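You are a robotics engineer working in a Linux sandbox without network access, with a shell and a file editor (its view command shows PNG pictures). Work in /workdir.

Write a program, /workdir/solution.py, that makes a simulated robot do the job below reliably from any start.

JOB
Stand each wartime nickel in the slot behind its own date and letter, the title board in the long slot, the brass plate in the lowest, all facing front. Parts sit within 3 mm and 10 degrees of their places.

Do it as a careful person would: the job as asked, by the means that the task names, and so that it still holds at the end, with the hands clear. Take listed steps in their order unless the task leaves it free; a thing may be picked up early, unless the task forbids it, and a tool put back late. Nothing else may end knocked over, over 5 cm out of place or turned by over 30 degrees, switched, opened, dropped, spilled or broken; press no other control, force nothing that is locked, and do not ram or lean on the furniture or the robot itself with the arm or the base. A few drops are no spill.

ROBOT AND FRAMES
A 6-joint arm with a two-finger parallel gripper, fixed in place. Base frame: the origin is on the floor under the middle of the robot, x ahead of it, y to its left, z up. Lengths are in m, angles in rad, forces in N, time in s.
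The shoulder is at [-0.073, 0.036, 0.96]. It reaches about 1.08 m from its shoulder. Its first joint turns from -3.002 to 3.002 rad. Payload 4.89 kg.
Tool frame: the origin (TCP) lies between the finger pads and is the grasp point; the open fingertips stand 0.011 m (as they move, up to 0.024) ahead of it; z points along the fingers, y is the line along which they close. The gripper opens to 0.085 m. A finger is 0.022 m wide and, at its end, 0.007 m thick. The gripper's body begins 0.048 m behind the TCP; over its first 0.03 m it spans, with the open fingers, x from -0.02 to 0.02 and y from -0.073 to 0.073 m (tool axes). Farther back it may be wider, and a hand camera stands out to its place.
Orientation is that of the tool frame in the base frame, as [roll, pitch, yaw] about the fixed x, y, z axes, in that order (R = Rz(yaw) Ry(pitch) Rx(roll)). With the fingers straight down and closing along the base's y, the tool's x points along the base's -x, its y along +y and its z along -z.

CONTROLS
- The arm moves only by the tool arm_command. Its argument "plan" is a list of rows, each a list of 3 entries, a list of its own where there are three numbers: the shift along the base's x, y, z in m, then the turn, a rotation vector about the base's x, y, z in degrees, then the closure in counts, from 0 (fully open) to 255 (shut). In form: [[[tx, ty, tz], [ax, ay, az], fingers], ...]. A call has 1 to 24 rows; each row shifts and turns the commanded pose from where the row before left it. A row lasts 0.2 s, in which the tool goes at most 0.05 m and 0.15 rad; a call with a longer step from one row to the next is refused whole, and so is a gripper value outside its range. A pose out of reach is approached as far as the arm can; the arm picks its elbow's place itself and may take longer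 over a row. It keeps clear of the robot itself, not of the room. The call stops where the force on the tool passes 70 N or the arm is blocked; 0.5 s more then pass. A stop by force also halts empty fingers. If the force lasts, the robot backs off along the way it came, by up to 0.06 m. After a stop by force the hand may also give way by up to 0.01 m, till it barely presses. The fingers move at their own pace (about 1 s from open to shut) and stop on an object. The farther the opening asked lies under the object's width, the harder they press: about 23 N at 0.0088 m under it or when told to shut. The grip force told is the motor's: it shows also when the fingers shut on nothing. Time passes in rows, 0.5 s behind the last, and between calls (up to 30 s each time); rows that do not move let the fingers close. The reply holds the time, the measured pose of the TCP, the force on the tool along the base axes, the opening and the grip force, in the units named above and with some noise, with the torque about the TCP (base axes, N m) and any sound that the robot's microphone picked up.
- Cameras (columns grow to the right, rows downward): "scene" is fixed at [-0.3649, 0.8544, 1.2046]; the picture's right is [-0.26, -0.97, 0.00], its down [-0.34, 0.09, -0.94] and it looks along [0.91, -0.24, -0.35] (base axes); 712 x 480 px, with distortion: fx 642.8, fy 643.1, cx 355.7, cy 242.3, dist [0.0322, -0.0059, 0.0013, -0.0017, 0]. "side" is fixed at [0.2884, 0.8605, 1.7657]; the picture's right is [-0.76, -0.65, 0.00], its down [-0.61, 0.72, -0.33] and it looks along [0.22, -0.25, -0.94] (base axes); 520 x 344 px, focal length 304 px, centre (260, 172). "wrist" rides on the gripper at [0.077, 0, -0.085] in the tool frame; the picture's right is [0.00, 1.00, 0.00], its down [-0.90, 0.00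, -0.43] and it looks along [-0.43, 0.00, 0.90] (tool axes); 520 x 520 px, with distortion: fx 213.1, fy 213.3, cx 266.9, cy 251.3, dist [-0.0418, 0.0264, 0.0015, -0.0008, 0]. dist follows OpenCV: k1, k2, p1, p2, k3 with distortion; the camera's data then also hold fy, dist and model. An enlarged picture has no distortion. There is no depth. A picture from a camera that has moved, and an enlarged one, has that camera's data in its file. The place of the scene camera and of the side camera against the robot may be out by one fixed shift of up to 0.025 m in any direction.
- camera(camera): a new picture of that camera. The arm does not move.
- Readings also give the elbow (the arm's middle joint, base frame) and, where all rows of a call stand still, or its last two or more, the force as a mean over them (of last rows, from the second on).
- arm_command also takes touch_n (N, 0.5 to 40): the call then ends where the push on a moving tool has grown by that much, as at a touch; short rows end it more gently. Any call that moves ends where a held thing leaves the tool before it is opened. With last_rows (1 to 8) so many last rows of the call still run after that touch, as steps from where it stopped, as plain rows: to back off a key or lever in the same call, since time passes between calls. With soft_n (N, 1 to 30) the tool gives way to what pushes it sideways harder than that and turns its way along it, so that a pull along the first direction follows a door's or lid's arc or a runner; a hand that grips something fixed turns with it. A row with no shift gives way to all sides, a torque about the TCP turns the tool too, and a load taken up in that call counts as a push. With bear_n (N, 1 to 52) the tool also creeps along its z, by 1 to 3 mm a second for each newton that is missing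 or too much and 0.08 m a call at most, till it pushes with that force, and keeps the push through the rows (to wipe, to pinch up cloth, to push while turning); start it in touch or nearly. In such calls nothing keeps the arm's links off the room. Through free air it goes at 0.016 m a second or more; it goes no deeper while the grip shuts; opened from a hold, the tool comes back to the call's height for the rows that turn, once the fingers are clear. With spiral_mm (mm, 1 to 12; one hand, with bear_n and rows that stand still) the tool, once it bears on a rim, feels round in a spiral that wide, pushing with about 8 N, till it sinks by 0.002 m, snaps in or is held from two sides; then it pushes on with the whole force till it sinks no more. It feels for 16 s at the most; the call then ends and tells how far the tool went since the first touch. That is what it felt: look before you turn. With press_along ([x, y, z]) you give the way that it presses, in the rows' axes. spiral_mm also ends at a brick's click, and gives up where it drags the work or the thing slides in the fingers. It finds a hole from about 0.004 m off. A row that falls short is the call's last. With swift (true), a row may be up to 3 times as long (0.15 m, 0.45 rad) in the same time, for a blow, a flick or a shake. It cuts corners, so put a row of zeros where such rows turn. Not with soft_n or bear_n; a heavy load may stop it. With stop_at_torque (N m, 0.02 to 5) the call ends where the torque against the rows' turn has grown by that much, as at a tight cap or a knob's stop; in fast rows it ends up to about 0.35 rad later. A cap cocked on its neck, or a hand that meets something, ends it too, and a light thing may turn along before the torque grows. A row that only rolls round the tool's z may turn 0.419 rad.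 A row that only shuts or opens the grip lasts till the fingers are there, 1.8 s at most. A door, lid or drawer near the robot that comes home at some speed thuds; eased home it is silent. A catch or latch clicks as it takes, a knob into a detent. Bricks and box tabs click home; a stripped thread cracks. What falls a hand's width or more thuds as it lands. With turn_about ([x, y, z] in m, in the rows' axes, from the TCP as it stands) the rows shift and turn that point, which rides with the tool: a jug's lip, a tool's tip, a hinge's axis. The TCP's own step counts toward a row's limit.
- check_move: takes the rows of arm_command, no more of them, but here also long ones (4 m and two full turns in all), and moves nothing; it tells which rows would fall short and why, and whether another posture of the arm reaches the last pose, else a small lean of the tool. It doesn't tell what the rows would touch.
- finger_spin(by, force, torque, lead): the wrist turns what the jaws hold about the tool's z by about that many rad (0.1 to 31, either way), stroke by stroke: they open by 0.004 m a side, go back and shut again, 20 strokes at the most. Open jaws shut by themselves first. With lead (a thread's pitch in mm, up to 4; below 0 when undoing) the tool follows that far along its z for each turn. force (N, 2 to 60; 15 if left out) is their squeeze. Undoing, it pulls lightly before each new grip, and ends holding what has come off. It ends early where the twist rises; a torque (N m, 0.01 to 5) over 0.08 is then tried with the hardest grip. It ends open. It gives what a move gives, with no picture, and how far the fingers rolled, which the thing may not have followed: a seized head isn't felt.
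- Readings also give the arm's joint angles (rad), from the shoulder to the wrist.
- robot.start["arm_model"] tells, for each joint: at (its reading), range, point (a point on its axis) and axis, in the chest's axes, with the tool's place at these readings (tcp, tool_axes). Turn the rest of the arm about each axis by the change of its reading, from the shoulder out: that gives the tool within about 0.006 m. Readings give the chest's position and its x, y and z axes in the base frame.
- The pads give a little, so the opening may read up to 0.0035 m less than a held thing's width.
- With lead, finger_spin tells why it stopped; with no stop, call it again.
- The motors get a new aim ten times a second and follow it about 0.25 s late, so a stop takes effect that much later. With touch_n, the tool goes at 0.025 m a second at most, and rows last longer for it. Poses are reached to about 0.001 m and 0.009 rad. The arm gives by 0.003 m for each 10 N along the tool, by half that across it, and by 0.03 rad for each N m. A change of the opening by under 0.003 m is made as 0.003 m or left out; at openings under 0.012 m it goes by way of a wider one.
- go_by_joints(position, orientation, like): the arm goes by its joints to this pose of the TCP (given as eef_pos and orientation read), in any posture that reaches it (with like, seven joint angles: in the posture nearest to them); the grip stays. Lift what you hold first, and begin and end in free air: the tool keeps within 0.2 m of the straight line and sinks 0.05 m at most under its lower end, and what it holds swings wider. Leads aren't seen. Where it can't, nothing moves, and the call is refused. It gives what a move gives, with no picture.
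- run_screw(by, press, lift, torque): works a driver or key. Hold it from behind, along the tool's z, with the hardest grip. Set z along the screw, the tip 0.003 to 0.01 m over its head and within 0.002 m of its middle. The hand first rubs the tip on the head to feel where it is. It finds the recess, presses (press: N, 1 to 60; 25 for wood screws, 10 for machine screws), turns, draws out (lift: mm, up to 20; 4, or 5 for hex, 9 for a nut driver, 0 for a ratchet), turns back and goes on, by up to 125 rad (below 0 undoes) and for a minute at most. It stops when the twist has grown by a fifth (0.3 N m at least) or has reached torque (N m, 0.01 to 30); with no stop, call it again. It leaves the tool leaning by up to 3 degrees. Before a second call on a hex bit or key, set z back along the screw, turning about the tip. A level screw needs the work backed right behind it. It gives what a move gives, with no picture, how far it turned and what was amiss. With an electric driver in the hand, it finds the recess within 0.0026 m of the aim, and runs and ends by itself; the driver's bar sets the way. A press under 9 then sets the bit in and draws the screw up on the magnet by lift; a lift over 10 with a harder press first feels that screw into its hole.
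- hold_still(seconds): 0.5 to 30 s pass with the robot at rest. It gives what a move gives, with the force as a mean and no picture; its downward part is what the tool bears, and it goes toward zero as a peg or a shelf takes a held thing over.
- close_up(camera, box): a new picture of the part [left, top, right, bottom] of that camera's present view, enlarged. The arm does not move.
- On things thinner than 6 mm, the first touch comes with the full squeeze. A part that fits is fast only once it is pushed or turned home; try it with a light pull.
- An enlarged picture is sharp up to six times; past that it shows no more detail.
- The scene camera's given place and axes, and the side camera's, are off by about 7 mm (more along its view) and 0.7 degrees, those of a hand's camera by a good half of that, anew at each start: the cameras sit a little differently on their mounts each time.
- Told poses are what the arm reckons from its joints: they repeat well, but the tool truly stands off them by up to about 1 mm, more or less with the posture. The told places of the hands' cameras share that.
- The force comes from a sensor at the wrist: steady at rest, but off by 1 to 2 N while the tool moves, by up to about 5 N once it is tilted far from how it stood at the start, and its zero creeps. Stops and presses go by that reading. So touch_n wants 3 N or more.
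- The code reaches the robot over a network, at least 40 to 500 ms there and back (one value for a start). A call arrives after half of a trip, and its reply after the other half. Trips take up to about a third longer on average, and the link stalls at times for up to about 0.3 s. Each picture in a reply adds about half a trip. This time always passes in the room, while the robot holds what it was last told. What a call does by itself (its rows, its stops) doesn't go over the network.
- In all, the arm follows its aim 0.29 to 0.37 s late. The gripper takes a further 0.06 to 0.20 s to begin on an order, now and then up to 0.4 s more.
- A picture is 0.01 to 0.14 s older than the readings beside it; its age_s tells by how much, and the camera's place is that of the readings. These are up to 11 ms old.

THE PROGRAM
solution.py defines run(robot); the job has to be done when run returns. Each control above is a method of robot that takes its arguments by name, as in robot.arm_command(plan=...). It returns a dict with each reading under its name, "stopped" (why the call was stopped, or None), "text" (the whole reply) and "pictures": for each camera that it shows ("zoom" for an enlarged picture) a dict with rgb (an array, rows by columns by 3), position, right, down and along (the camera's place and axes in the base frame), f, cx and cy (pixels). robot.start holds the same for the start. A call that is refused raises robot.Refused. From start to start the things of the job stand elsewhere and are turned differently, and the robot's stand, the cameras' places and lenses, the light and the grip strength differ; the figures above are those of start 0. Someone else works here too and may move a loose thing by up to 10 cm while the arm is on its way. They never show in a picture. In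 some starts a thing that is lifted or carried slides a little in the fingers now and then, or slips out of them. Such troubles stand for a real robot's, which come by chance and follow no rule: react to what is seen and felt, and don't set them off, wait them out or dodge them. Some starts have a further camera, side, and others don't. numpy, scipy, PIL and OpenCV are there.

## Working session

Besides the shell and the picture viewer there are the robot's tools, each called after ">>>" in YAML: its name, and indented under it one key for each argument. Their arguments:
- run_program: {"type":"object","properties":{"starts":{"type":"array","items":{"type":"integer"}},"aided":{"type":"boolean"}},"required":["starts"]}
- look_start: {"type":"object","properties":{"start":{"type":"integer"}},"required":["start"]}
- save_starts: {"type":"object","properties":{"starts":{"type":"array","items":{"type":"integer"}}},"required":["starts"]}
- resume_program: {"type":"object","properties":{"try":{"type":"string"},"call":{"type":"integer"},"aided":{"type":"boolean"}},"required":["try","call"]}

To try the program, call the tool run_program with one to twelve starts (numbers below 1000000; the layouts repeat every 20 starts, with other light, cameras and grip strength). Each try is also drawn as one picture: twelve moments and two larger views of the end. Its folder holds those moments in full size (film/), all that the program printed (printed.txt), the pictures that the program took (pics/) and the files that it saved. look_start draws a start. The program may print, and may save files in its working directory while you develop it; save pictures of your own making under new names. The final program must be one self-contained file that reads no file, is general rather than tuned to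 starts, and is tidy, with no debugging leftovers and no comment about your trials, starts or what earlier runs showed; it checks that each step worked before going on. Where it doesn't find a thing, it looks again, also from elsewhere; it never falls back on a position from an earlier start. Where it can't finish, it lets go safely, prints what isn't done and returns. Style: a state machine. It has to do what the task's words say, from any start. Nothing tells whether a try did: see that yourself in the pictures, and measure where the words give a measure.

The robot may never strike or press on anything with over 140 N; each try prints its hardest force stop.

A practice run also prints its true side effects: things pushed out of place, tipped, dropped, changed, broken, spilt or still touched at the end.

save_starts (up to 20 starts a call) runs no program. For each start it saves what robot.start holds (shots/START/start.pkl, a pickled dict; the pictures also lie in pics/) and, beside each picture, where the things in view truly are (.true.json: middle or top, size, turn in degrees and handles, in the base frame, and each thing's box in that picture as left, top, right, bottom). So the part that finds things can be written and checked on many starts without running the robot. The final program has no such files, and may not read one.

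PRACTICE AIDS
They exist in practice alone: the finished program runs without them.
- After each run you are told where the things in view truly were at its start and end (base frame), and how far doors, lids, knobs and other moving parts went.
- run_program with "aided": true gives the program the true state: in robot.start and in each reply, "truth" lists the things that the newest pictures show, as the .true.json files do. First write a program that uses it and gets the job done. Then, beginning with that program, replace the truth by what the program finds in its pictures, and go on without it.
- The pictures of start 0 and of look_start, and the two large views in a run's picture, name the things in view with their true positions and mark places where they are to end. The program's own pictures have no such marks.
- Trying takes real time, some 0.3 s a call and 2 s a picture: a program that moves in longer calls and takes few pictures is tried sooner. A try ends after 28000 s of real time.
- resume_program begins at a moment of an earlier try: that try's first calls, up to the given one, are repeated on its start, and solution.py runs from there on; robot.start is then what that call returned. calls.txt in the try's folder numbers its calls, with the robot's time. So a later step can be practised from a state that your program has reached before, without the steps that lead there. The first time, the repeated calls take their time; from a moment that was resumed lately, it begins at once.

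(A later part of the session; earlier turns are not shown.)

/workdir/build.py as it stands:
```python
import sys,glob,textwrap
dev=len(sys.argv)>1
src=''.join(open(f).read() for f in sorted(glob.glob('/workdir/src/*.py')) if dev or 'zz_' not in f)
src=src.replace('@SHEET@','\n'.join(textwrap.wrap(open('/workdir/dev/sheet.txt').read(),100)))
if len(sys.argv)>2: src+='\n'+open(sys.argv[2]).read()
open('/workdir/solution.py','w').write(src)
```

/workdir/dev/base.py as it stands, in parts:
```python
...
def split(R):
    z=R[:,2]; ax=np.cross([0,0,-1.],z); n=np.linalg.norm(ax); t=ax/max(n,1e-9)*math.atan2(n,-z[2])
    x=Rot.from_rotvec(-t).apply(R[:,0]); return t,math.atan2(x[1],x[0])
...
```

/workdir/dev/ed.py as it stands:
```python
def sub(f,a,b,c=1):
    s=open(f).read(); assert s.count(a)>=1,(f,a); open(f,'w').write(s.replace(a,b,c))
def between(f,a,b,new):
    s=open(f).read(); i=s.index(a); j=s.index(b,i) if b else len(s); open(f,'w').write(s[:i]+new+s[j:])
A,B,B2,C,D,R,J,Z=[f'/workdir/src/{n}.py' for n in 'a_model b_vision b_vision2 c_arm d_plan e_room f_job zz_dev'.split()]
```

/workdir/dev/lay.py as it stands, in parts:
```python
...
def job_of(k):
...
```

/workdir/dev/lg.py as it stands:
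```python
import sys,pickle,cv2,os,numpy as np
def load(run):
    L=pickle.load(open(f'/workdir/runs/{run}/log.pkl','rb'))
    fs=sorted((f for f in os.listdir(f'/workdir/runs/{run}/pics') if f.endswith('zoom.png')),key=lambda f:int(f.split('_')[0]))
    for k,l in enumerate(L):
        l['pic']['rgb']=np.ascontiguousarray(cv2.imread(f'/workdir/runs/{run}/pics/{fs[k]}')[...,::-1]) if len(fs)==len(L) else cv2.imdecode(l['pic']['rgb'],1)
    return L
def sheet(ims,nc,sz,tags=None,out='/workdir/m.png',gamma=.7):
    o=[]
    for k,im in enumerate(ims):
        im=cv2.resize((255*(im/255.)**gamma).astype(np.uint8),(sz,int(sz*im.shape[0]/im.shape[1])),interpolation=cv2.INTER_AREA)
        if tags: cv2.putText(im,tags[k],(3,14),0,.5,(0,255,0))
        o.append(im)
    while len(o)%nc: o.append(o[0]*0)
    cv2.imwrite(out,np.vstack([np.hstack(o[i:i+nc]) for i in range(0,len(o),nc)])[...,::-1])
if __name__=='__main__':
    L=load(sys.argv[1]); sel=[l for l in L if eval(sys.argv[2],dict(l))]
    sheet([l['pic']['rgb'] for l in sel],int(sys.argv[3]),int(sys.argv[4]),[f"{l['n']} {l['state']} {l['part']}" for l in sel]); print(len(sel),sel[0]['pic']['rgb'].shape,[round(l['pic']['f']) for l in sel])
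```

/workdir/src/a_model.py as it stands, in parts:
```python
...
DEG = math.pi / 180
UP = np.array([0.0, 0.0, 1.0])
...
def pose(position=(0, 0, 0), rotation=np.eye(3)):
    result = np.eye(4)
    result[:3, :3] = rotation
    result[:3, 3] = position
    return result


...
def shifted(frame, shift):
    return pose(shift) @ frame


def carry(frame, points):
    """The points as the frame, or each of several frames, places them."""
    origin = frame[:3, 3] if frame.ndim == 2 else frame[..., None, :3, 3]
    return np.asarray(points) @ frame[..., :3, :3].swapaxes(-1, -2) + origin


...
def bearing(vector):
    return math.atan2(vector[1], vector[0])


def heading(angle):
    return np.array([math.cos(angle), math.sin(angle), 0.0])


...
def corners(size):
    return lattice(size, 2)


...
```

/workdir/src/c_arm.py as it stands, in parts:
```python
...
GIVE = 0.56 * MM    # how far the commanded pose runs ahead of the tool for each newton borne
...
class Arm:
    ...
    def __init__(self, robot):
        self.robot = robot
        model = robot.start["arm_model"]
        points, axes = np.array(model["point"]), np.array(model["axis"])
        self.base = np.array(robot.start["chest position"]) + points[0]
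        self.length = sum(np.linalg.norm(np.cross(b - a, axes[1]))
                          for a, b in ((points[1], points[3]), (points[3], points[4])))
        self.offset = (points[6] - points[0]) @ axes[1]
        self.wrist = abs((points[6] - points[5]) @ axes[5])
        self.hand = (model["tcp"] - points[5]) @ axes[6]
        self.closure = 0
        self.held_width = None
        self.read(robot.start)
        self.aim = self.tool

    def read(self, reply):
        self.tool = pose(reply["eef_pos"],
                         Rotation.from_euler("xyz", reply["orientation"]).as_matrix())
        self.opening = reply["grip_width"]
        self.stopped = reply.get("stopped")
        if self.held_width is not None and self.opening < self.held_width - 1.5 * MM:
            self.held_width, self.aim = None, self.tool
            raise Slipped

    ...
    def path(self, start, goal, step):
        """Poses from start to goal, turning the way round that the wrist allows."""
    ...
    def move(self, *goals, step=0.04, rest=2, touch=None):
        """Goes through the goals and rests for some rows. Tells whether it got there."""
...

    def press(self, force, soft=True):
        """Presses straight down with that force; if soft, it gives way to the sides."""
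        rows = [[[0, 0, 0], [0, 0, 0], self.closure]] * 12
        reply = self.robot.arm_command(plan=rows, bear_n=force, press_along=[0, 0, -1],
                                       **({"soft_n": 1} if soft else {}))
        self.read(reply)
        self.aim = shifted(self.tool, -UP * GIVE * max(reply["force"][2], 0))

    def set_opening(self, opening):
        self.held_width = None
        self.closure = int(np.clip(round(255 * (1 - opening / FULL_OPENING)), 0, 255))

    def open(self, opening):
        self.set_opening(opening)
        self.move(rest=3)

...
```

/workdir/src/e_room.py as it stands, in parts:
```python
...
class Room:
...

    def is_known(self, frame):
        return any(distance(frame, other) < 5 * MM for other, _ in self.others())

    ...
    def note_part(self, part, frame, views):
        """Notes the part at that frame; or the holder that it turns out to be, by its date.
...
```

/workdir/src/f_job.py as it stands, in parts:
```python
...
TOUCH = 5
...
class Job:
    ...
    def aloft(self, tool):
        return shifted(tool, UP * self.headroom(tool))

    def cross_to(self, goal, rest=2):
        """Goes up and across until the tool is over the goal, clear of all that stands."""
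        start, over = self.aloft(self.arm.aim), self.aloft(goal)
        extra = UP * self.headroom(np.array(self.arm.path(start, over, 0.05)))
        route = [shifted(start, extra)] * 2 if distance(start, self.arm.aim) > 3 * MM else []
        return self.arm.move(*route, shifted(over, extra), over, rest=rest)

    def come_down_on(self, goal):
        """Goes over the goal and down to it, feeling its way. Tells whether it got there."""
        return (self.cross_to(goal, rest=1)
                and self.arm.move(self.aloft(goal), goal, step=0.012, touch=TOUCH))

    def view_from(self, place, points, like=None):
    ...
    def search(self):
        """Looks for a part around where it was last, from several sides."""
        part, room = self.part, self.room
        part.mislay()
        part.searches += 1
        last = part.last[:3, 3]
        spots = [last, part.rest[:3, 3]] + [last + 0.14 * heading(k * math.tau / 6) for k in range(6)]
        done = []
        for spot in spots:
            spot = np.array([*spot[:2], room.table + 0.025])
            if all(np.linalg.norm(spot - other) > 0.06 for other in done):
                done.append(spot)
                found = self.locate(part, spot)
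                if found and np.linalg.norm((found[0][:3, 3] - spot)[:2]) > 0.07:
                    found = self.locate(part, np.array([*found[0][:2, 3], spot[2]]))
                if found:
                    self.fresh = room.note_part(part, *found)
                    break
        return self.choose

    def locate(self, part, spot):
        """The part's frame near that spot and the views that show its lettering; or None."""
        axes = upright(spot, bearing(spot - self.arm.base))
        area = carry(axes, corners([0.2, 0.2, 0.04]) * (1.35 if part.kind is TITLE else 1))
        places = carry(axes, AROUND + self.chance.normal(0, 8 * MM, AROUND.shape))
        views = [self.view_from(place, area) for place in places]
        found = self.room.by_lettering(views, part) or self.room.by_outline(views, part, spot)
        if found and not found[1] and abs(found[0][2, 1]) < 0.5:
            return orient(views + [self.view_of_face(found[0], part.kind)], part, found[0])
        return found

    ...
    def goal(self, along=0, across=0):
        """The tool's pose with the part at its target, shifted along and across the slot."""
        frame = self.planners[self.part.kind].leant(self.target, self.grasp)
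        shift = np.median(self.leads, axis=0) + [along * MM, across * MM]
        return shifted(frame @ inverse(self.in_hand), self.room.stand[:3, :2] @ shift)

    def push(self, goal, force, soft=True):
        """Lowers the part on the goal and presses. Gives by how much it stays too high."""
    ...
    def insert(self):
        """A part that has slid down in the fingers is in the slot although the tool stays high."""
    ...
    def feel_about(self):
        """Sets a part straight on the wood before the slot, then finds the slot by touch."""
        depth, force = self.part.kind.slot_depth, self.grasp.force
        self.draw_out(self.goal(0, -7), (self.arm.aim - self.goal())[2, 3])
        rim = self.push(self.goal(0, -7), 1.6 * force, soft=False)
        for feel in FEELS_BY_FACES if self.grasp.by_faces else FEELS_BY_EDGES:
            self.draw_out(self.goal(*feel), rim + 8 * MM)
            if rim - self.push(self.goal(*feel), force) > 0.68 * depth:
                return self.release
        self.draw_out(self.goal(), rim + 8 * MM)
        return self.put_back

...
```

```bash
cd /workdir && grep -v "placed=True" runs/015_start12/dev.txt | grep -vE "\] (choose|sight_part|sight_slot|insert)|outline" | cut -c1-130 | awk 'NR>3' | head -150
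```

```text
[20-29 t80 c0.2] take 1945 D F cost=0.0 z=[ 0.  0. -1.] tilt=1 spare=133 w=0.0063
    push 12N gap 0.0 at[0.3 0.1 0. ] rot[-0.   0.1 -0. ] [0.5, -0.8, 11.8] [-0.06, -0.01, 0.0]
[42-44 t110 c0.5] verify 1945 D 
[46-58 t138 c0.2] take 1945 P F cost=0.0 z=[ 0.  0. -1.] tilt=1 spare=172 w=0.0063
    push 12N gap -0.3 at[ 0.5  0.3 -0.3] rot[ 0.  -0.2  0.1] [-0.2, 0.5, 11.3] [0.0, -0.11, 0.01]
[72-74 t170 c0.4] verify 1945 P 
[76-88 t197 c0.1] take 1945 S F cost=0.0 z=[ 0.  0. -1.] tilt=1 spare=37 w=0.0063
   STOP 90 sight_slot stopped in row 9: the held thing left the tool; the commanded pose is now the measured one [375.4 780.4 950.
[90-90 t201 c0.0] lose 1945 S 
[90-147 t331 c27.3] search 1945 S 
[147-208 t484 c25.9] search 1945 S 
    noted 1945 S placed=False seen0 at[ 189.3 1009.8  761.5] up-1.00 err[-0.1 -1.4 -2.2] yaw-0.6 tilt87/90
[208-236 t563 c11.5] search 1945 S 
[238-248 t601 c0.3] take 1942 P F cost=0.0 z=[ 0.  0. -1.] tilt=0 spare=174 w=0.0063
    push 12N gap 6.3 at[0.1 0.2 6.3] rot[ 0.2 -0.3 -0.2] [0.1, 1.1, 11.3] [0.01, -0.01, 0.0]
    push 12N gap 11.4 at[-0.   0.8 11.4] rot[-0.4 -0.5 -0.1] [0.4, -0.1, 12.3] [-0.02, 0.0, 0.0]
    push 19N gap 20.2 at[ 0.3 -6.  20.2] rot[ 0.  -0.3 -0.2] [-1.8, 0.1, 18.8] [-0.23, -0.09, 0.0]
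    push 12N gap 11.3 at[ 0.2  0.4 11.3] rot[-0.1 -0.4 -0.2] [-0.1, -0.3, 12.8] [0.12, 0.01, 0.0]
[264-275 t668 c0.3] feel_about 1942 P 
[278-280 t677 c0.5] verify 1942 P 
[282-290 t703 c0.2] take 1942 S F cost=0.0 z=[ 0.  0. -1.] tilt=1 spare=96 w=0.0063
    push 12N gap -0.5 at[ 0.5  0.5 -0.5] rot[-0.  -0.1  0.2] [0.1, 0.4, 12.2] [-0.06, -0.1, -0.01]
[301-303 t734 c0.5] verify 1942 S 
[305-317 t766 c0.1] take 1943 P F cost=0.0 z=[ 0.  0. -1.] tilt=1 spare=208 w=0.0063
    push 12N gap -0.1 at[ 0.3  0.2 -0.1] rot[ 0.3 -0.  -0. ] [-0.1, 0.8, 10.0] [0.05, 0.0, -0.01]
[328-330 t795 c0.3] verify 1943 P 
[332-344 t823 c0.2] take 1943 D F cost=0.0 z=[-0.1  0.  -1. ] tilt=7 spare=15 w=0.0063
    push 12N gap 0.0 at[0.8 0.4 0. ] rot[ 0.2 -0.2  0.4] [-0.5, -1.6, 13.5] [-0.11, 0.0, 0.0]
[358-360 t858 c0.4] verify 1943 D 
[362-374 t888 c0.2] take 1943 S F cost=0.0 z=[ 0.  0. -1.] tilt=7 spare=108 w=0.0063
    push 12N gap -0.7 at[ 0.4  0.5 -0.7] rot[-0.   0.1  0.1] [0.2, 0.9, 11.4] [-0.01, -0.11, -0.01]
[387-389 t921 c0.3] verify 1943 S 
[391-400 t946 c0.2] take 1944 P F cost=0.0 z=[ 0.  0. -1.] tilt=1 spare=148 w=0.0063
    push 12N gap 2.7 at[0.6 0.3 2.7] rot[-0.3 -0.5 -0. ] [0.8, 1.8, 11.4] [-0.1, -0.1, -0.01]
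[412-414 t976 c0.4] verify 1944 P 
[416-428 t1005 c0.1] take 1944 D F cost=0.0 z=[ 0.  0. -1.] tilt=1 spare=58 w=0.0063
    push 12N gap -0.1 at[-0.   0.6 -0.2] rot[ 0.1  0.3 -0.4] [-0.2, 0.9, 12.4] [0.01, -0.17, -0.01]
[442-444 t1038 c0.6] verify 1944 D 
[446-451 t1058 c0.2] take 1944 S F cost=0.0 z=[ 0.  0. -1.] tilt=1 spare=238 w=0.0063
    push 12N gap -0.3 at[ 0.4  0.6 -0.3] rot[-0.3 -0.1  0.1] [-0.9, 1.3, 12.5] [-0.05, -0.21, -0.01]
[461-463 t1086 c0.4] verify 1944 S 
[465-474 t1112 c0.1] take title board F cost=0.0 z=[ 0.  0. -1.] tilt=0 spare=81 w=0.0059
   TEXT 477 heard: thud
    INJECT drop 0.11630996168567836
[478-478 t1120 c0.0] lose title board 
    noted title board placed=False seen0 at[646.6 413.7 778.8] up-1.00 err[-0.2 -1.3  0.4] yaw0.2 tilt89/90
[478-496 t1169 c10.8] search title board 
[496-508 t1210 c0.9] take title board C cost=8.0 z=[-0.7 -0.7 -0. ] tilt=46 spare=92 w=0.0851
    push 7N gap 9.6 at[ 9.6 -0.3  0.5] rot[-0.2 -0.  -0.2] [-2.7, -0.1, 1.7] [-0.15, -0.15, -0.13]
    push 7N gap 13.3 at[13.3 -0.6  0.8] rot[-0.1  0.2 -0.1] [-3.4, -0.1, 1.3] [-0.17, -0.1, -0.18]
    push 11N gap 19.7 at[19.8  6.9  0.3] rot[-0.  -0.4  0.5] [-2.6, -0.3, 10.6] [0.04, 0.01, -0.15]
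    push 7N gap 16.3 at[16.4 -0.4 -0.1] rot[0.2 0.5 0.2] [-3.4, 0.2, 5.5] [-0.24, -0.21, -0.24]
    push 7N gap 11.5 at[11.5 -1.7  0.8] rot[-0.3 -0.2 -0.1] [-2.6, -0.4, 1.4] [-0.1, -0.16, -0.1]
    push 7N gap 19.3 at[19.4  2.1  0.4] rot[-0.3 -0.7  0.3] [-2.6, -0.8, 7.3] [0.02, -0.13, -0.15]
    push 7N gap 9.9 at[10.  -0.2  2.3] rot[-0.3  0.4  0.1] [-3.2, -0.3, 1.9] [-0.13, -0.2, -0.14]
    push 7N gap 13.8 at[13.8  0.1 -1.2] rot[-0.1 -0.3  0. ] [-2.5, 0.0, 1.6] [-0.13, -0.16, -0.21]
    push 7N gap 19.5 at[19.5 -4.4  0.5] rot[-0.3 -0.4  0. ] [-2.7, -1.1, 5.7] [-0.03, -0.06, -0.09]
    push 7N gap 19.5 at[19.6  3.8  0.7] rot[ 0.  -0.5  0.3] [-2.2, -1.2, 6.7] [0.05, -0.24, -0.18]
    push 7N gap 19.3 at[19.3 -6.8  1.1] rot[-0.  -0.7 -0. ] [-1.6, -1.2, 6.1] [0.03, -0.16, -0.11]
[530-584 t1357 c0.4] feel_about title board 
[584-590 t1376 c0.1] put_back title board 
    noted title board placed=False seen0 at[643.5 405.3 778.5] up-1.00 err[-0.6 -1.5 -0.1] yaw0.0 tilt89/90
[590-598 t1392 c4.5] search title board 
[598-604 t1420 c0.7] take title board C cost=8.0 z=[-0.6 -0.8 -0. ] tilt=38 spare=119 w=0.0851
    push 7N gap 10.8 at[10.7 -0.   0.8] rot[ 0.1 -0.4 -0.1] [-2.9, -0.3, 2.7] [-0.16, -0.08, -0.2]
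    push 7N gap 10.7 at[10.6 -0.3  0.4] rot[-0.3  0.4 -0.4] [-2.9, -0.2, 1.7] [-0.14, -0.11, -0.14]
    push 11N gap 18.8 at[18.9  6.8  0.6] rot[-0.4 -0.4  0.4] [-2.6, -1.0, 10.2] [0.14, 0.02, -0.12]
    push 7N gap 10.9 at[10.8 -0.7 -0.1] rot[ 0.1  0.6 -0.5] [-2.9, -0.1, 1.8] [-0.13, -0.11, -0.2]
    push 7N gap 16.2 at[16.1 -2.2  0.7] rot[ 0.4 -0.6 -0.5] [-3.0, -0.1, 6.8] [-0.15, -0.15, -0.31]
    push 7N gap 18.5 at[18.5  1.6  1.3] rot[ 0.3 -1.1  0. ] [-2.0, -1.3, 6.3] [-0.05, -0.08, -0.15]
    push 7N gap 11.2 at[11.1 -1.1  1.3] rot[-0.1  0.5 -0.2] [-2.8, -0.1, 1.7] [-0.14, -0.1, -0.14]
    push 7N gap 11.2 at[11.1 -0.7 -1.1] rot[-0.  -0.3 -0.4] [-3.1, -0.4, 2.4] [-0.17, -0.06, -0.14]
    push 7N gap 18.9 at[19.  -4.1  0.7] rot[-0.  -0.6  0.6] [-3.2, -1.6, 5.9] [-0.07, -0.08, -0.16]
    push 7N gap 18.6 at[18.7  4.3  1. ] rot[ 0.5 -0.8  0.7] [-3.1, -1.2, 5.3] [-0.01, -0.1, -0.14]
    push 7N gap 18.6 at[18.6 -5.6  1.2] rot[ 0.3 -0.7  0.2] [-2.8, -1.1, 5.8] [0.0, -0.1, -0.13]
[623-674 t1560 c0.4] feel_about title board 
[674-680 t1579 c0.0] put_back title board 
    noted title board placed=False seen0 at[641.6 398.7 778.8] up-1.00 err[-0.2 -1.2  0.4] yaw0.1 tilt89/90
[680-688 t1596 c4.2] search title board 
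[688-698 t1629 c0.8] take title board C cost=8.0 z=[-0.8 -0.6 -0. ] tilt=53 spare=74 w=0.0847
    push 7N gap 10.7 at[10.7 -0.1  0.6] rot[-0.5  0.4 -0. ] [-1.9, -1.0, 1.9] [-0.05, -0.03, -0.03]
    push 7N gap 15.0 at[15.  -1.2 -0. ] rot[-0.   0.5 -0.1] [-1.7, -0.6, 1.2] [-0.05, -0.17, -0.09]
    push 11N gap 19.5 at[19.7  6.7  0.3] rot[0.1 0.1 0.7] [-3.1, -1.0, 10.2] [-0.08, -0.24, -0.1]
    push 7N gap 10.3 at[10.3 -1.5  0. ] rot[-0.5  0.2 -0.2] [-2.6, -1.1, 1.5] [0.0, -0.2, -0.06]
    push 7N gap 11.7 at[11.7 -1.9  0.6] rot[-0.  -0.2  0.1] [-2.8, -0.9, 2.3] [-0.04, -0.19, -0.13]
    push 7N gap 19.4 at[19.4  1.4  0.3] rot[0.1 0.1 0. ] [-3.1, -0.9, 6.5] [0.04, -0.26, -0.07]
    push 7N gap 12.6 at[12.7  0.4  2.7] rot[ 0.  -0.5  0.5] [-1.9, -1.1, 1.8] [-0.05, -0.07, -0.03]
    push 7N gap 11.0 at[11.  -0.4 -1.9] rot[ 0.  -0.5 -0. ] [-2.5, -0.7, 3.4] [-0.02, -0.24, -0.3]
    push 7N gap 19.7 at[19.7 -4.1 -0.6] rot[0.6 0.  0.1] [-2.3, -0.8, 6.2] [-0.13, -0.33, -0.06]
    push 7N gap 19.4 at[19.4  3.5  0.2] rot[0.  0.1 0.1] [-1.0, -1.6, 5.5] [-0.02, -0.37, -0.02]
    push 7N gap 19.5 at[19.5 -6.7  0.8] rot[ 0.1 -0.  -0.2] [-2.0, -1.3, 5.8] [-0.02, -0.29, 0.02]
[718-759 t1757 c0.3] feel_about title board 
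[759-766 t1777 c0.1] put_back title board 
    noted title board placed=False seen0 at[638.8 391.5 778.5] up-1.00 err[-0.3 -1.5 -0.4] yaw-0.1 tilt89/90
[766-774 t1794 c4.6] search title board 
[774-789 t1836 c0.7] take title board 
    noted title board placed=False seen0 at[632.6 376.3 778.5] up-1.00 err[-0.5 -1.5 -0.1] yaw-0.1 tilt90/90
[789-798 t1862 c4.1] search title board 
[798-808 t1894 c0.7] take title board 
    noted title board placed=False seen0 at[632.7 376.3 778.9] up-1.00 err[-0.3 -1.1 -0.2] yaw-0.1 tilt90/90
[808-816 t1912 c4.2] search title board 
[816-825 t1941 c0.7] take title board 
    noted title board placed=False seen0 at[632.7 376.4 778.5] up-1.00 err[-0.4 -1.5 -0.2] yaw0.0 tilt90/90
[825-833 t1958 c4.2] search title board 
[833-842 t1987 c0.5] take title board 
    noted title board placed=False seen0 at[632.7 376.4 778.5] up-1.00 err[-0.4 -1.5 -0.3] yaw0.0 tilt90/90
[842-850 t2004 c4.3] search title board 
[850-860 t2035 c0.8] take title board 
    noted title board placed=False seen0 at[632.2 375.9 778.8] up-1.00 err[ 0.2 -1.2  0. ] yaw0.0 tilt89/90
[860-869 t2054 c4.6] search title board 
[869-883 t2094 c0.7] take title board C cost=8.0 z=[-0.9 -0.5 -0. ] tilt=61 spare=64 w=0.0851
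    push 7N gap 20.0 at[20.1 -0.7  0.7] rot[-0.7 -0.2  0.2] [-2.3, -2.0, 6.1] [0.15, -0.45, -0.1]
    push 7N gap 19.9 at[19.8 -0.9  0.9] rot[ 0.2 -0.2 -0.3] [-2.7, -1.0, 5.6] [-0.07, -0.45, -0.07]
    push 11N gap 19.9 at[19.9  5.6 -0.1] rot[ 0.3 -0.2  0.1] [-3.0, -1.5, 9.9] [0.12, -0.38, -0.04]
    push 7N gap 19.6 at[19.6 -0.3  0.1] rot[-0.1 -0.2  0.1] [-3.5, -2.9, 6.5] [0.14, -0.34, 0.0]
    push 7N gap 19.8 at[19.7 -3.4  0.3] rot[ 0.3 -0.2 -0.2] [-3.2, -0.9, 6.7] [-0.06, -0.53, -0.1]
    push 7N gap 9.6 at[9.5 1.4 0.9] rot[ 0.3 -0.2 -0.2] [-3.2, -1.2, 1.0] [0.07, -0.36, -0.08]
    push 7N gap 19.6 at[19.7 -0.3  2.4] rot[-0.2 -0.1  0.6] [-3.6, -1.9, 6.5] [0.24, -0.24, -0.05]
    push 7N gap 10.5 at[10.4 -0.3 -1.9] rot[-0.1 -0.  -0.3] [-3.7, -2.0, 1.2] [0.14, -0.36, -0.03]
    push 7N gap 19.7 at[19.8 -4.1  0.7] rot[-0.1 -0.2  0.5] [-3.4, -1.7, 6.4] [0.05, -0.36, -0.08]
    push 7N gap 19.7 at[19.7  3.5  0.4] rot[ 0.3 -0.2  0.2] [-3.2, -1.5, 7.3] [0.03, -0.31, -0.09]
    push 7N gap 19.9 at[19.9 -6.   1. ] rot[-0.2 -0.2  0.2] [-2.8, -1.2, 5.5] [0.09, -0.3, -0.05]
[903-957 t2239 c0.4] feel_about title board 
[957-963 t2258 c0.1] put_back title board 
    noted title board placed=False seen0 at[628.2 366.4 779.2] up-1.00 err[ 0.  -0.8 -0.5] yaw0.0 tilt90/90
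[963-971 t2275 c4.9] search title board 
[975-986 t2319 c0.1] take brass plate E cost=0.0 z=[ 0.   0.1 -1. ] tilt=8 spare=14 w=0.0699
    push 12N gap -0.3 at[-0.1  0.4 -0.3] rot[-0.5 -0.1  0.3] [-2.9, -0.3, 9.8] [0.31, -0.18, -0.03]
[1000-1004 t2354 c0.8] verify brass plate 
    noted 1945 S placed=False seen0 at[ 189.3 1009.6  762. ] up-1.00 err[-0.3 -1.  -2.2] yaw-0.3 tilt89/90
[1004-1012 t2374 c3.5] search 1945 S 
[1012-1018 t2398 c2.1] take 1945 S C cost=9.5 z=[ 0.5 -0.9  0. ] tilt=29 spare=9 w=0.05
    push 7N gap 5.1 at[-5.2 -0.6  0.4] rot[-0.6  0.1 -0.3] [-6.4, -0.8, 1.3] [-0.04, -0.11, -0.08]
    noted 1945 S placed=False seen1 [-0.3  0.1 -0.9] [-126.9    0.7  127.3] err[1.6 0.1 0.5] yaw-46.4 tilt90/90
    noted 1945 S placed=False seen1 [0.  1.4 1.6] [-126.7    1.5  127.4] err[-0.8 -1.1  0.3] yaw-27.1 tilt90/90
[1032-1039 t2443 c0.6] verify 1945 S 
[1039-1051 t2465 c0.1] take 1945 S F cost=0.6 z=[ 0.8  0.  -0.6] tilt=37 spare=56 w=0.0063
    push 12N gap 5.3 at[-0.8  0.2  6.7] rot[ 0.2 -3.7 -0.5] [-2.8, 0.2, 9.3] [-0.17, -0.35, 0.23]
[1062-1064 t2496 c0.3] verify 1945 S 
    INJECT lean 1945 S 1
    INJECT lean 1942 S 1
    noted 1942 S placed=False seen1 at[429.6 638.4 810.8] up0.10 err[ 1.3 -3.2  4.5] yaw-0.3 tilt6/7
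    noted 1942 S placed=False seen1 at[429.4 639.1 808. ] up0.14 err[ 0.5 -2.7  1.6] yaw-0.3 tilt8/7
    noted 1942 S placed=False seen2 at[430.3 640.  805.6] up0.15 err[ 0.4 -1.1 -0.6] yaw-0.2 tilt9/7
    noted 1945 S placed=False seen1 [-1.8  0.1  3.9] [-1.9  0.6  0.3] err[-1.5 -2.8  2.9] yaw0.3 tilt2/7
    noted 1945 S placed=False seen1 at[563.1 627.  847.4] up0.14 err[-0.5 -2.3  1.1] yaw0.3 tilt8/7
    noted 1945 S placed=False seen2 at[563.9 627.4 845.8] up0.15 err[-0.2 -1.2 -0.4] yaw-0.1 tilt9/7
[1064-1100 t2561 c2.9] inspect brass plate leads [0.3 0.4]
[1100-1105 t2576 c0.1] straighten 1942 S 
[1108-1110 t2583 c0.3] verify 1942 S 
```

```bash
cd /workdir && python3 build.py && python3 - <<'E'
import sys,pickle,numpy as np
sys.path.insert(0,'/workdir'); from solution import *
np.set_printoptions(precision=1,suppress=True,linewidth=200)
for run in ("015_start2","015_start7","015_start8","015_start9","015_start12"):
    L=pickle.load(open(f"runs/{run}/log.pkl","rb"))
    for e in L:
        if e["in_hand"] is not None and abs(e["in_hand"][2,1])>.3:
            F=e["tool"]@e["in_hand"]
            T=[t for t in e["truth"] if ("title" if e["part"][0]=="t" else "holder") in t["name"]]
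            if not T: continue
            t=min(T,key=lambda t:np.linalg.norm(t["centre"]-F[:3,3]))
            lo=carry(F,corners(np.array(t["size"])))[:,2]
            print(run,e["n"],e["part"],(np.array(t["centre"])-F[:3,3])@F[:3,:3]*1000,t["yaw"],t["tilt"],"believed yaw %.0f tilt %.0f"%(bearing(F[:,0])/DEG,math.degrees(math.acos(F[2,2]))),"xz%.2f"%F[2,0],np.array(t["foot_top_z"])*1000,lo.min()*1000,lo.max()*1000)
E
python3 dev/lg.py 015_start2 "part=='title board' and 420<n<516" 4 320
```

```text
015_start2 261 1942 S [-0.5 -0.2  0.4] -51.0 62 believed yaw -50 tilt 60 xz-0.00 [937. 966.] 935.560396429739 965.7554801632047
015_start2 436 title board [2.5 5.1 0.1] -140.0 90 believed yaw -140 tilt 90 xz-0.71 [ 903. 1022.] 908.4749969079925 1026.207502926974
015_start2 447 title board [ 2.1  5.1 -0.1] -140.0 90 believed yaw -140 tilt 90 xz-0.70 [ 905. 1021.] 910.0002811565154 1026.3103091479259
015_start7 399 title board [ 0.1 -0.1  0.3] -139.0 89 believed yaw -140 tilt 90 xz-0.50 [ 921. 1008.] 922.6266115883027 1007.279147317671
015_start8 341 title board [-0.9  0.3 -0.9] -139.0 91 believed yaw -140 tilt 90 xz-0.61 [ 915. 1018.] 914.6629842713858 1017.7447849734642
015_start9 397 title board [ 3.5 -0.6  1. ] 40.0 91 believed yaw 40 tilt 90 xz0.71 [ 908. 1027.] 906.990713181112 1024.8926096124706
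015_start9 408 title board [ 2.5 -0.8  1.3] 41.0 90 believed yaw 40 tilt 90 xz0.71 [ 909. 1026.] 906.890713181112 1024.7926096124706
015_start12 511 title board [0.6 1.4 0.4] 42.0 90 believed yaw 40 tilt 90 xz0.70 [ 906. 1025.] 906.3139401320335 1022.8440963458822
015_start12 522 title board [0.1 1.2 0.8] 42.0 90 believed yaw 40 tilt 90 xz0.71 [ 907. 1025.] 906.4373764645835 1023.6494334761123
015_start12 607 title board [1.2 1.1 0.6] 42.0 90 believed yaw 40 tilt 90 xz0.60 [ 913. 1016.] 912.4544277473486 1014.3033939275272
015_start12 618 title board [1.3 0.6 0.6] 42.0 90 believed yaw 40 tilt 90 xz0.61 [ 916. 1020.] 915.5124557129592 1017.9014067393615
015_start12 701 title board [-0.1  0.8  1.1] 40.0 90 believed yaw 40 tilt 90 xz0.79 [ 899. 1031.] 899.3692487324081 1029.7219499890664
015_start12 709 title board [-0.   1.4  0.8] 40.0 90 believed yaw 40 tilt 90 xz0.79 [ 900. 1032.] 899.8620348021005 1030.5014904409888
015_start12 886 title board [ 0.  -2.   0.6] 41.0 89 believed yaw 40 tilt 90 xz0.87 [ 892. 1036.] 893.839591288004 1036.1287963940788
015_start12 894 title board [-0.4 -2.2  1.4] 40.0 90 believed yaw 40 tilt 90 xz0.86 [ 893. 1036.] 894.6967924316295 1036.189527308976
015_start12 1021 1945 S [ 0.4  0.6 -0.6] -140.0 91 believed yaw -140 tilt 90 xz-0.50 [931. 962.] 930.4230779057166 960.8983893172132
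5 (520, 520, 3) [272, 266, 308, 314, 248]
```

View /workdir/m.png

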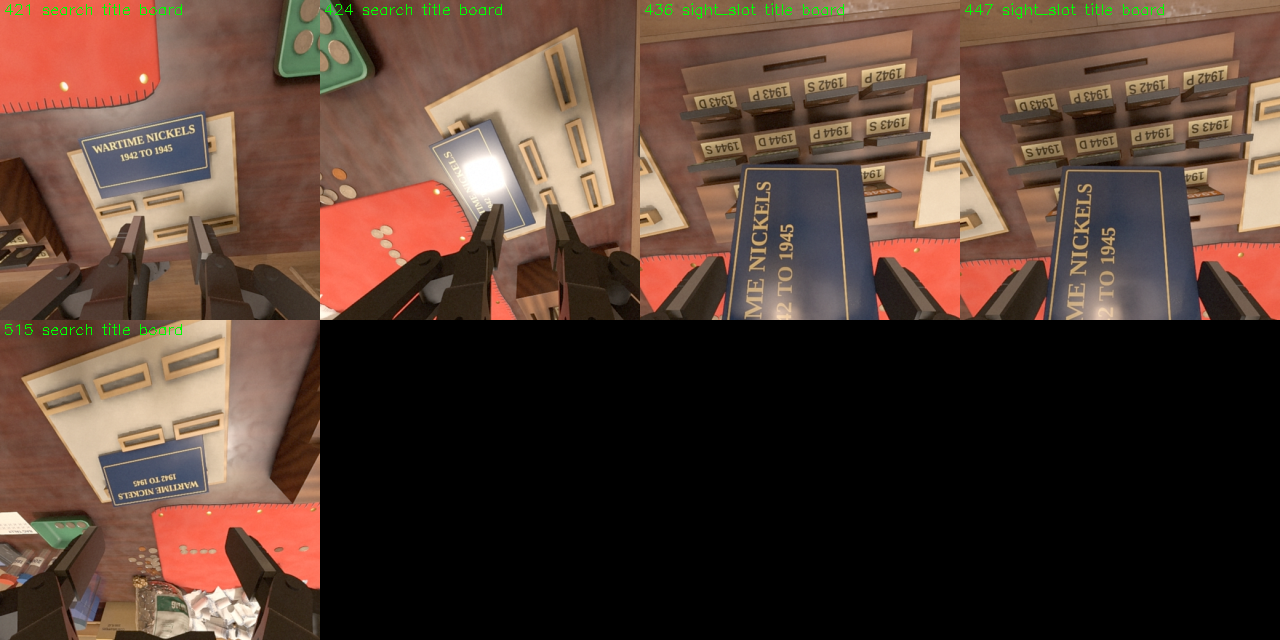

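```bash
cd /workdir && cat > /tmp/e3.py <<'E'
import sys; sys.path.insert(0,"dev")
from ed import *
between(C,'    def press(self','    def set_opening','''    def tare(self):
        """Takes the present force reading, with the tool in free air, for no load."""
        self.unloaded += self.load

    def press(self, force, soft=True):
        """Presses straight down with that force; if soft, it gives way to the sides."""
        rows = [[[0, 0, 0], [0, 0, 0], self.closure]] * 12
        for _ in range(3):
            self.read(self.robot.arm_command(plan=rows, bear_n=max(force + self.unloaded, 1),
                                             press_along=[0, 0, -1], **{"soft_n": 1} if soft else {}))
            self.aim = shifted(self.tool, -UP * GIVE * max(self.load, 0))
            if self.load > 0.65 * force:
                break

''')
sub(C,'''        self.held_width = None
        self.read(robot.start)''','''        self.held_width = None
        self.unloaded = 0.0
        self.read(robot.start)''')
sub(C,'''        self.stopped = reply.get("stopped")
''','''        self.load = reply["force"][2] - self.unloaded
        self.stopped = reply.get("stopped")
''')
sub(C,'''        self.unloaded += self.load
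''','''        self.unloaded, self.load = self.unloaded + self.load, 0.0
''')
sub(J,'''        return (self.cross_to(goal, rest=1)
                and self.arm.move(self.aloft(goal), goal, step=0.012, touch=TOUCH))
''','''        if not self.cross_to(goal):
            return False
        self.arm.tare()
        return self.arm.move(self.aloft(goal), goal, step=0.012, touch=TOUCH)
''')
sub(J,'''        rim = self.push(self.goal(0, -7), 1.6 * force, soft=False)
''','''        rim = self.push(self.goal(0, -7), 1.6 * force, soft=False)
        if rim < 0.32 * depth:
            return self.release
''')
between(J,'        last = part.last[:3, 3]\n','    def locate(','''        for spot in room.landing_spots(part, self.chance.uniform(0, math.tau)):
            found = self.locate(part, spot)
            if found and np.linalg.norm((found[0][:3, 3] - spot)[:2]) > 0.07:
                found = self.locate(part, np.array([*found[0][:2, 3], spot[2]]))
            if found:
                self.fresh = room.note_part(part, *found)
                break
        return self.choose

''')
sub(J,'"""Looks for a part around where it was last, from several sides."""','"""Looks for a part where it may have come to lie, from several sides."""')
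sub(R,'''    def is_known(self''','''    def landing_spots(self, part, phase):
        """Spots ever farther from the way between a part's rest and where it was last."""
        way = np.linspace(part.last[:3, 3], part.rest[:3, 3], 5) * [1, 1, 0]
        spots = [way[0]]
        for radius, turns, point in itertools.product((0, 0.125, 0.24), range(12), way[[0, 4, 2, 1, 3]]):
            spot = point + radius * heading(phase + turns * 150 * DEG)
            if np.linalg.norm(spots - spot, axis=1).min() > (0.115 if radius else 0.07):
                spots.append(spot)
        return np.array(spots) + UP * (self.table + 0.025)

    def is_known(self''')
E
python3 /tmp/e3.py && python3 build.py && python3 - <<'E'
import sys; sys.path.insert(0,'/workdir/dev')
from lay import *
j=job_of(12); p=j.room.named["1945 S"]
for last in ([.375,.78,.95],p.rest[:3,3],[.55,.62,.9]):
    p.last=pose(last); s=j.room.landing_spots(p,1.); print(len(s),[round(float(np.linalg.norm(x[:2]-[.189,1.01])),2) for x in s])
E
(OMP_NUM_THREADS=1 timeout 500 python3 dev/p3.py 110 11 "[0,1,2,3,4,5,6,7,8,9,10]" > /tmp/o1.txt & OMP_NUM_THREADS=1 timeout 500 python3 dev/p3.py 90 12 "[11,12,12]" > /tmp/o2.txt; wait; wc -l /tmp/o[12].txt; grep -c brass /tmp/o2.txt; grep -h BAD /tmp/o1.txt /tmp/o2.txt | cut -c1-120)
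```

```text
17 [0.3, 0.19, 0.28, 0.3, 0.39, 0.09, 0.42, 0.11, 0.32, 0.29, 0.14, 0.44, 0.42, 0.2, 0.53, 0.05, 0.5]
13 [0.19, 0.18, 0.22, 0.28, 0.09, 0.31, 0.14, 0.36, 0.32, 0.2, 0.42, 0.05, 0.41]
26 [0.53, 0.19, 0.36, 0.45, 0.27, 0.51, 0.18, 0.34, 0.51, 0.22, 0.35, 0.63, 0.09, 0.65, 0.37, 0.45, 0.33, 0.77, 0.14, 0.64, 0.64, 0.47, 0.2, 0.77, 0.05, 0.72]
  30 /tmp/o1.txt
  90 /tmp/o2.txt
 120 total
49
1 BAD 3 title  onrest r0.91 z0.791 up1.0 top0.9 2s []
8 BAD 3 title  onrest r0.91 z0.791 up-1.0 top-0.9 2s []
9 BAD 3 title  far r0.89 z0.791 up1.0 top0.6 1s []
11 BAD 3 title  onrest r0.92 z0.791 up1.0 top1.0 1s []
12 BAD 3 title  onrest r0.92 z0.791 up-1.0 top-1.0 1s []
31 BAD 15 title  far r0.79 z0.833 up-1.0 top-0.9 3s []
33 BAD 11 title  flat r0.94 z0.763 up-1.0 top1.0 2s []
```

```bash
cd /workdir && tail -5 /tmp/o1.txt | cut -c1-200; awk '{print $2,$5}' /tmp/o1.txt /tmp/o2.txt | sort | uniq -c
```

```text
25 OK  13 1944 D onrest r0.72 z0.780 up-1.0 top-0.5 24s ['3|C45>45:19^', '4|F0>0:1']
26 OK  9 1945 D flat r0.68 z0.780 up1.0 top-0.7 9s ['1|C30>60:16']
27 OK  8 1943 P far r0.70 z0.793 up-1.0 top-0.9 26s ['3|E52>38:19^', '4|F0>0:1']
28 OK  16 1945 P flat r0.68 z0.780 up-1.0 top-1.0 15s ['1|C45>45:20^', '2|F0>0:0']
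29 OK  14 1945 D onrest r0.70 z0.780 up-1.0 top-1.0 6s ['0|C30>60:16']
      2 BAD far
      1 BAD flat
      4 BAD onrest
      7 OK D
     11 OK P
     12 OK S
      8 OK far
     18 OK flat
      1 OK lean
     56 OK onrest
```

```bash
cd /workdir
cat > dev/sm.py <<'E'
import sys,glob,re
for d in sorted(glob.glob(f"/workdir/runs/{sys.argv[1]}_start*"),key=lambda d:int(d.split("start")[1])):
    L=open(d+"/dev.txt").read().split("\n"); print("==",d.split("_")[-1],open(d+"/printed.txt").read().strip()[:80], "gaps"," ".join(l.split()[3] for l in L if l.startswith("    push")))
    for l in L:
        if re.search(r"STOP|REFUSED|TEXT|feel_about|put_back|lay_down|\] search|placed=False|regain|straighten|Trace|Error|INJECT|\] take [^=]*$|shove",l) or len(re.findall("survey|find_stand|calibrate",l)) and not l.startswith(("[0-","[2-","[3-")) and int(l[1:].split("-")[0])>25:
            print(re.sub(r"the commanded pose is now the measured one|placed=False","",l)[:int(sys.argv[2]) if len(sys.argv)>2 else 125])
E
python3 build.py dev
```

```text
(no output)
```

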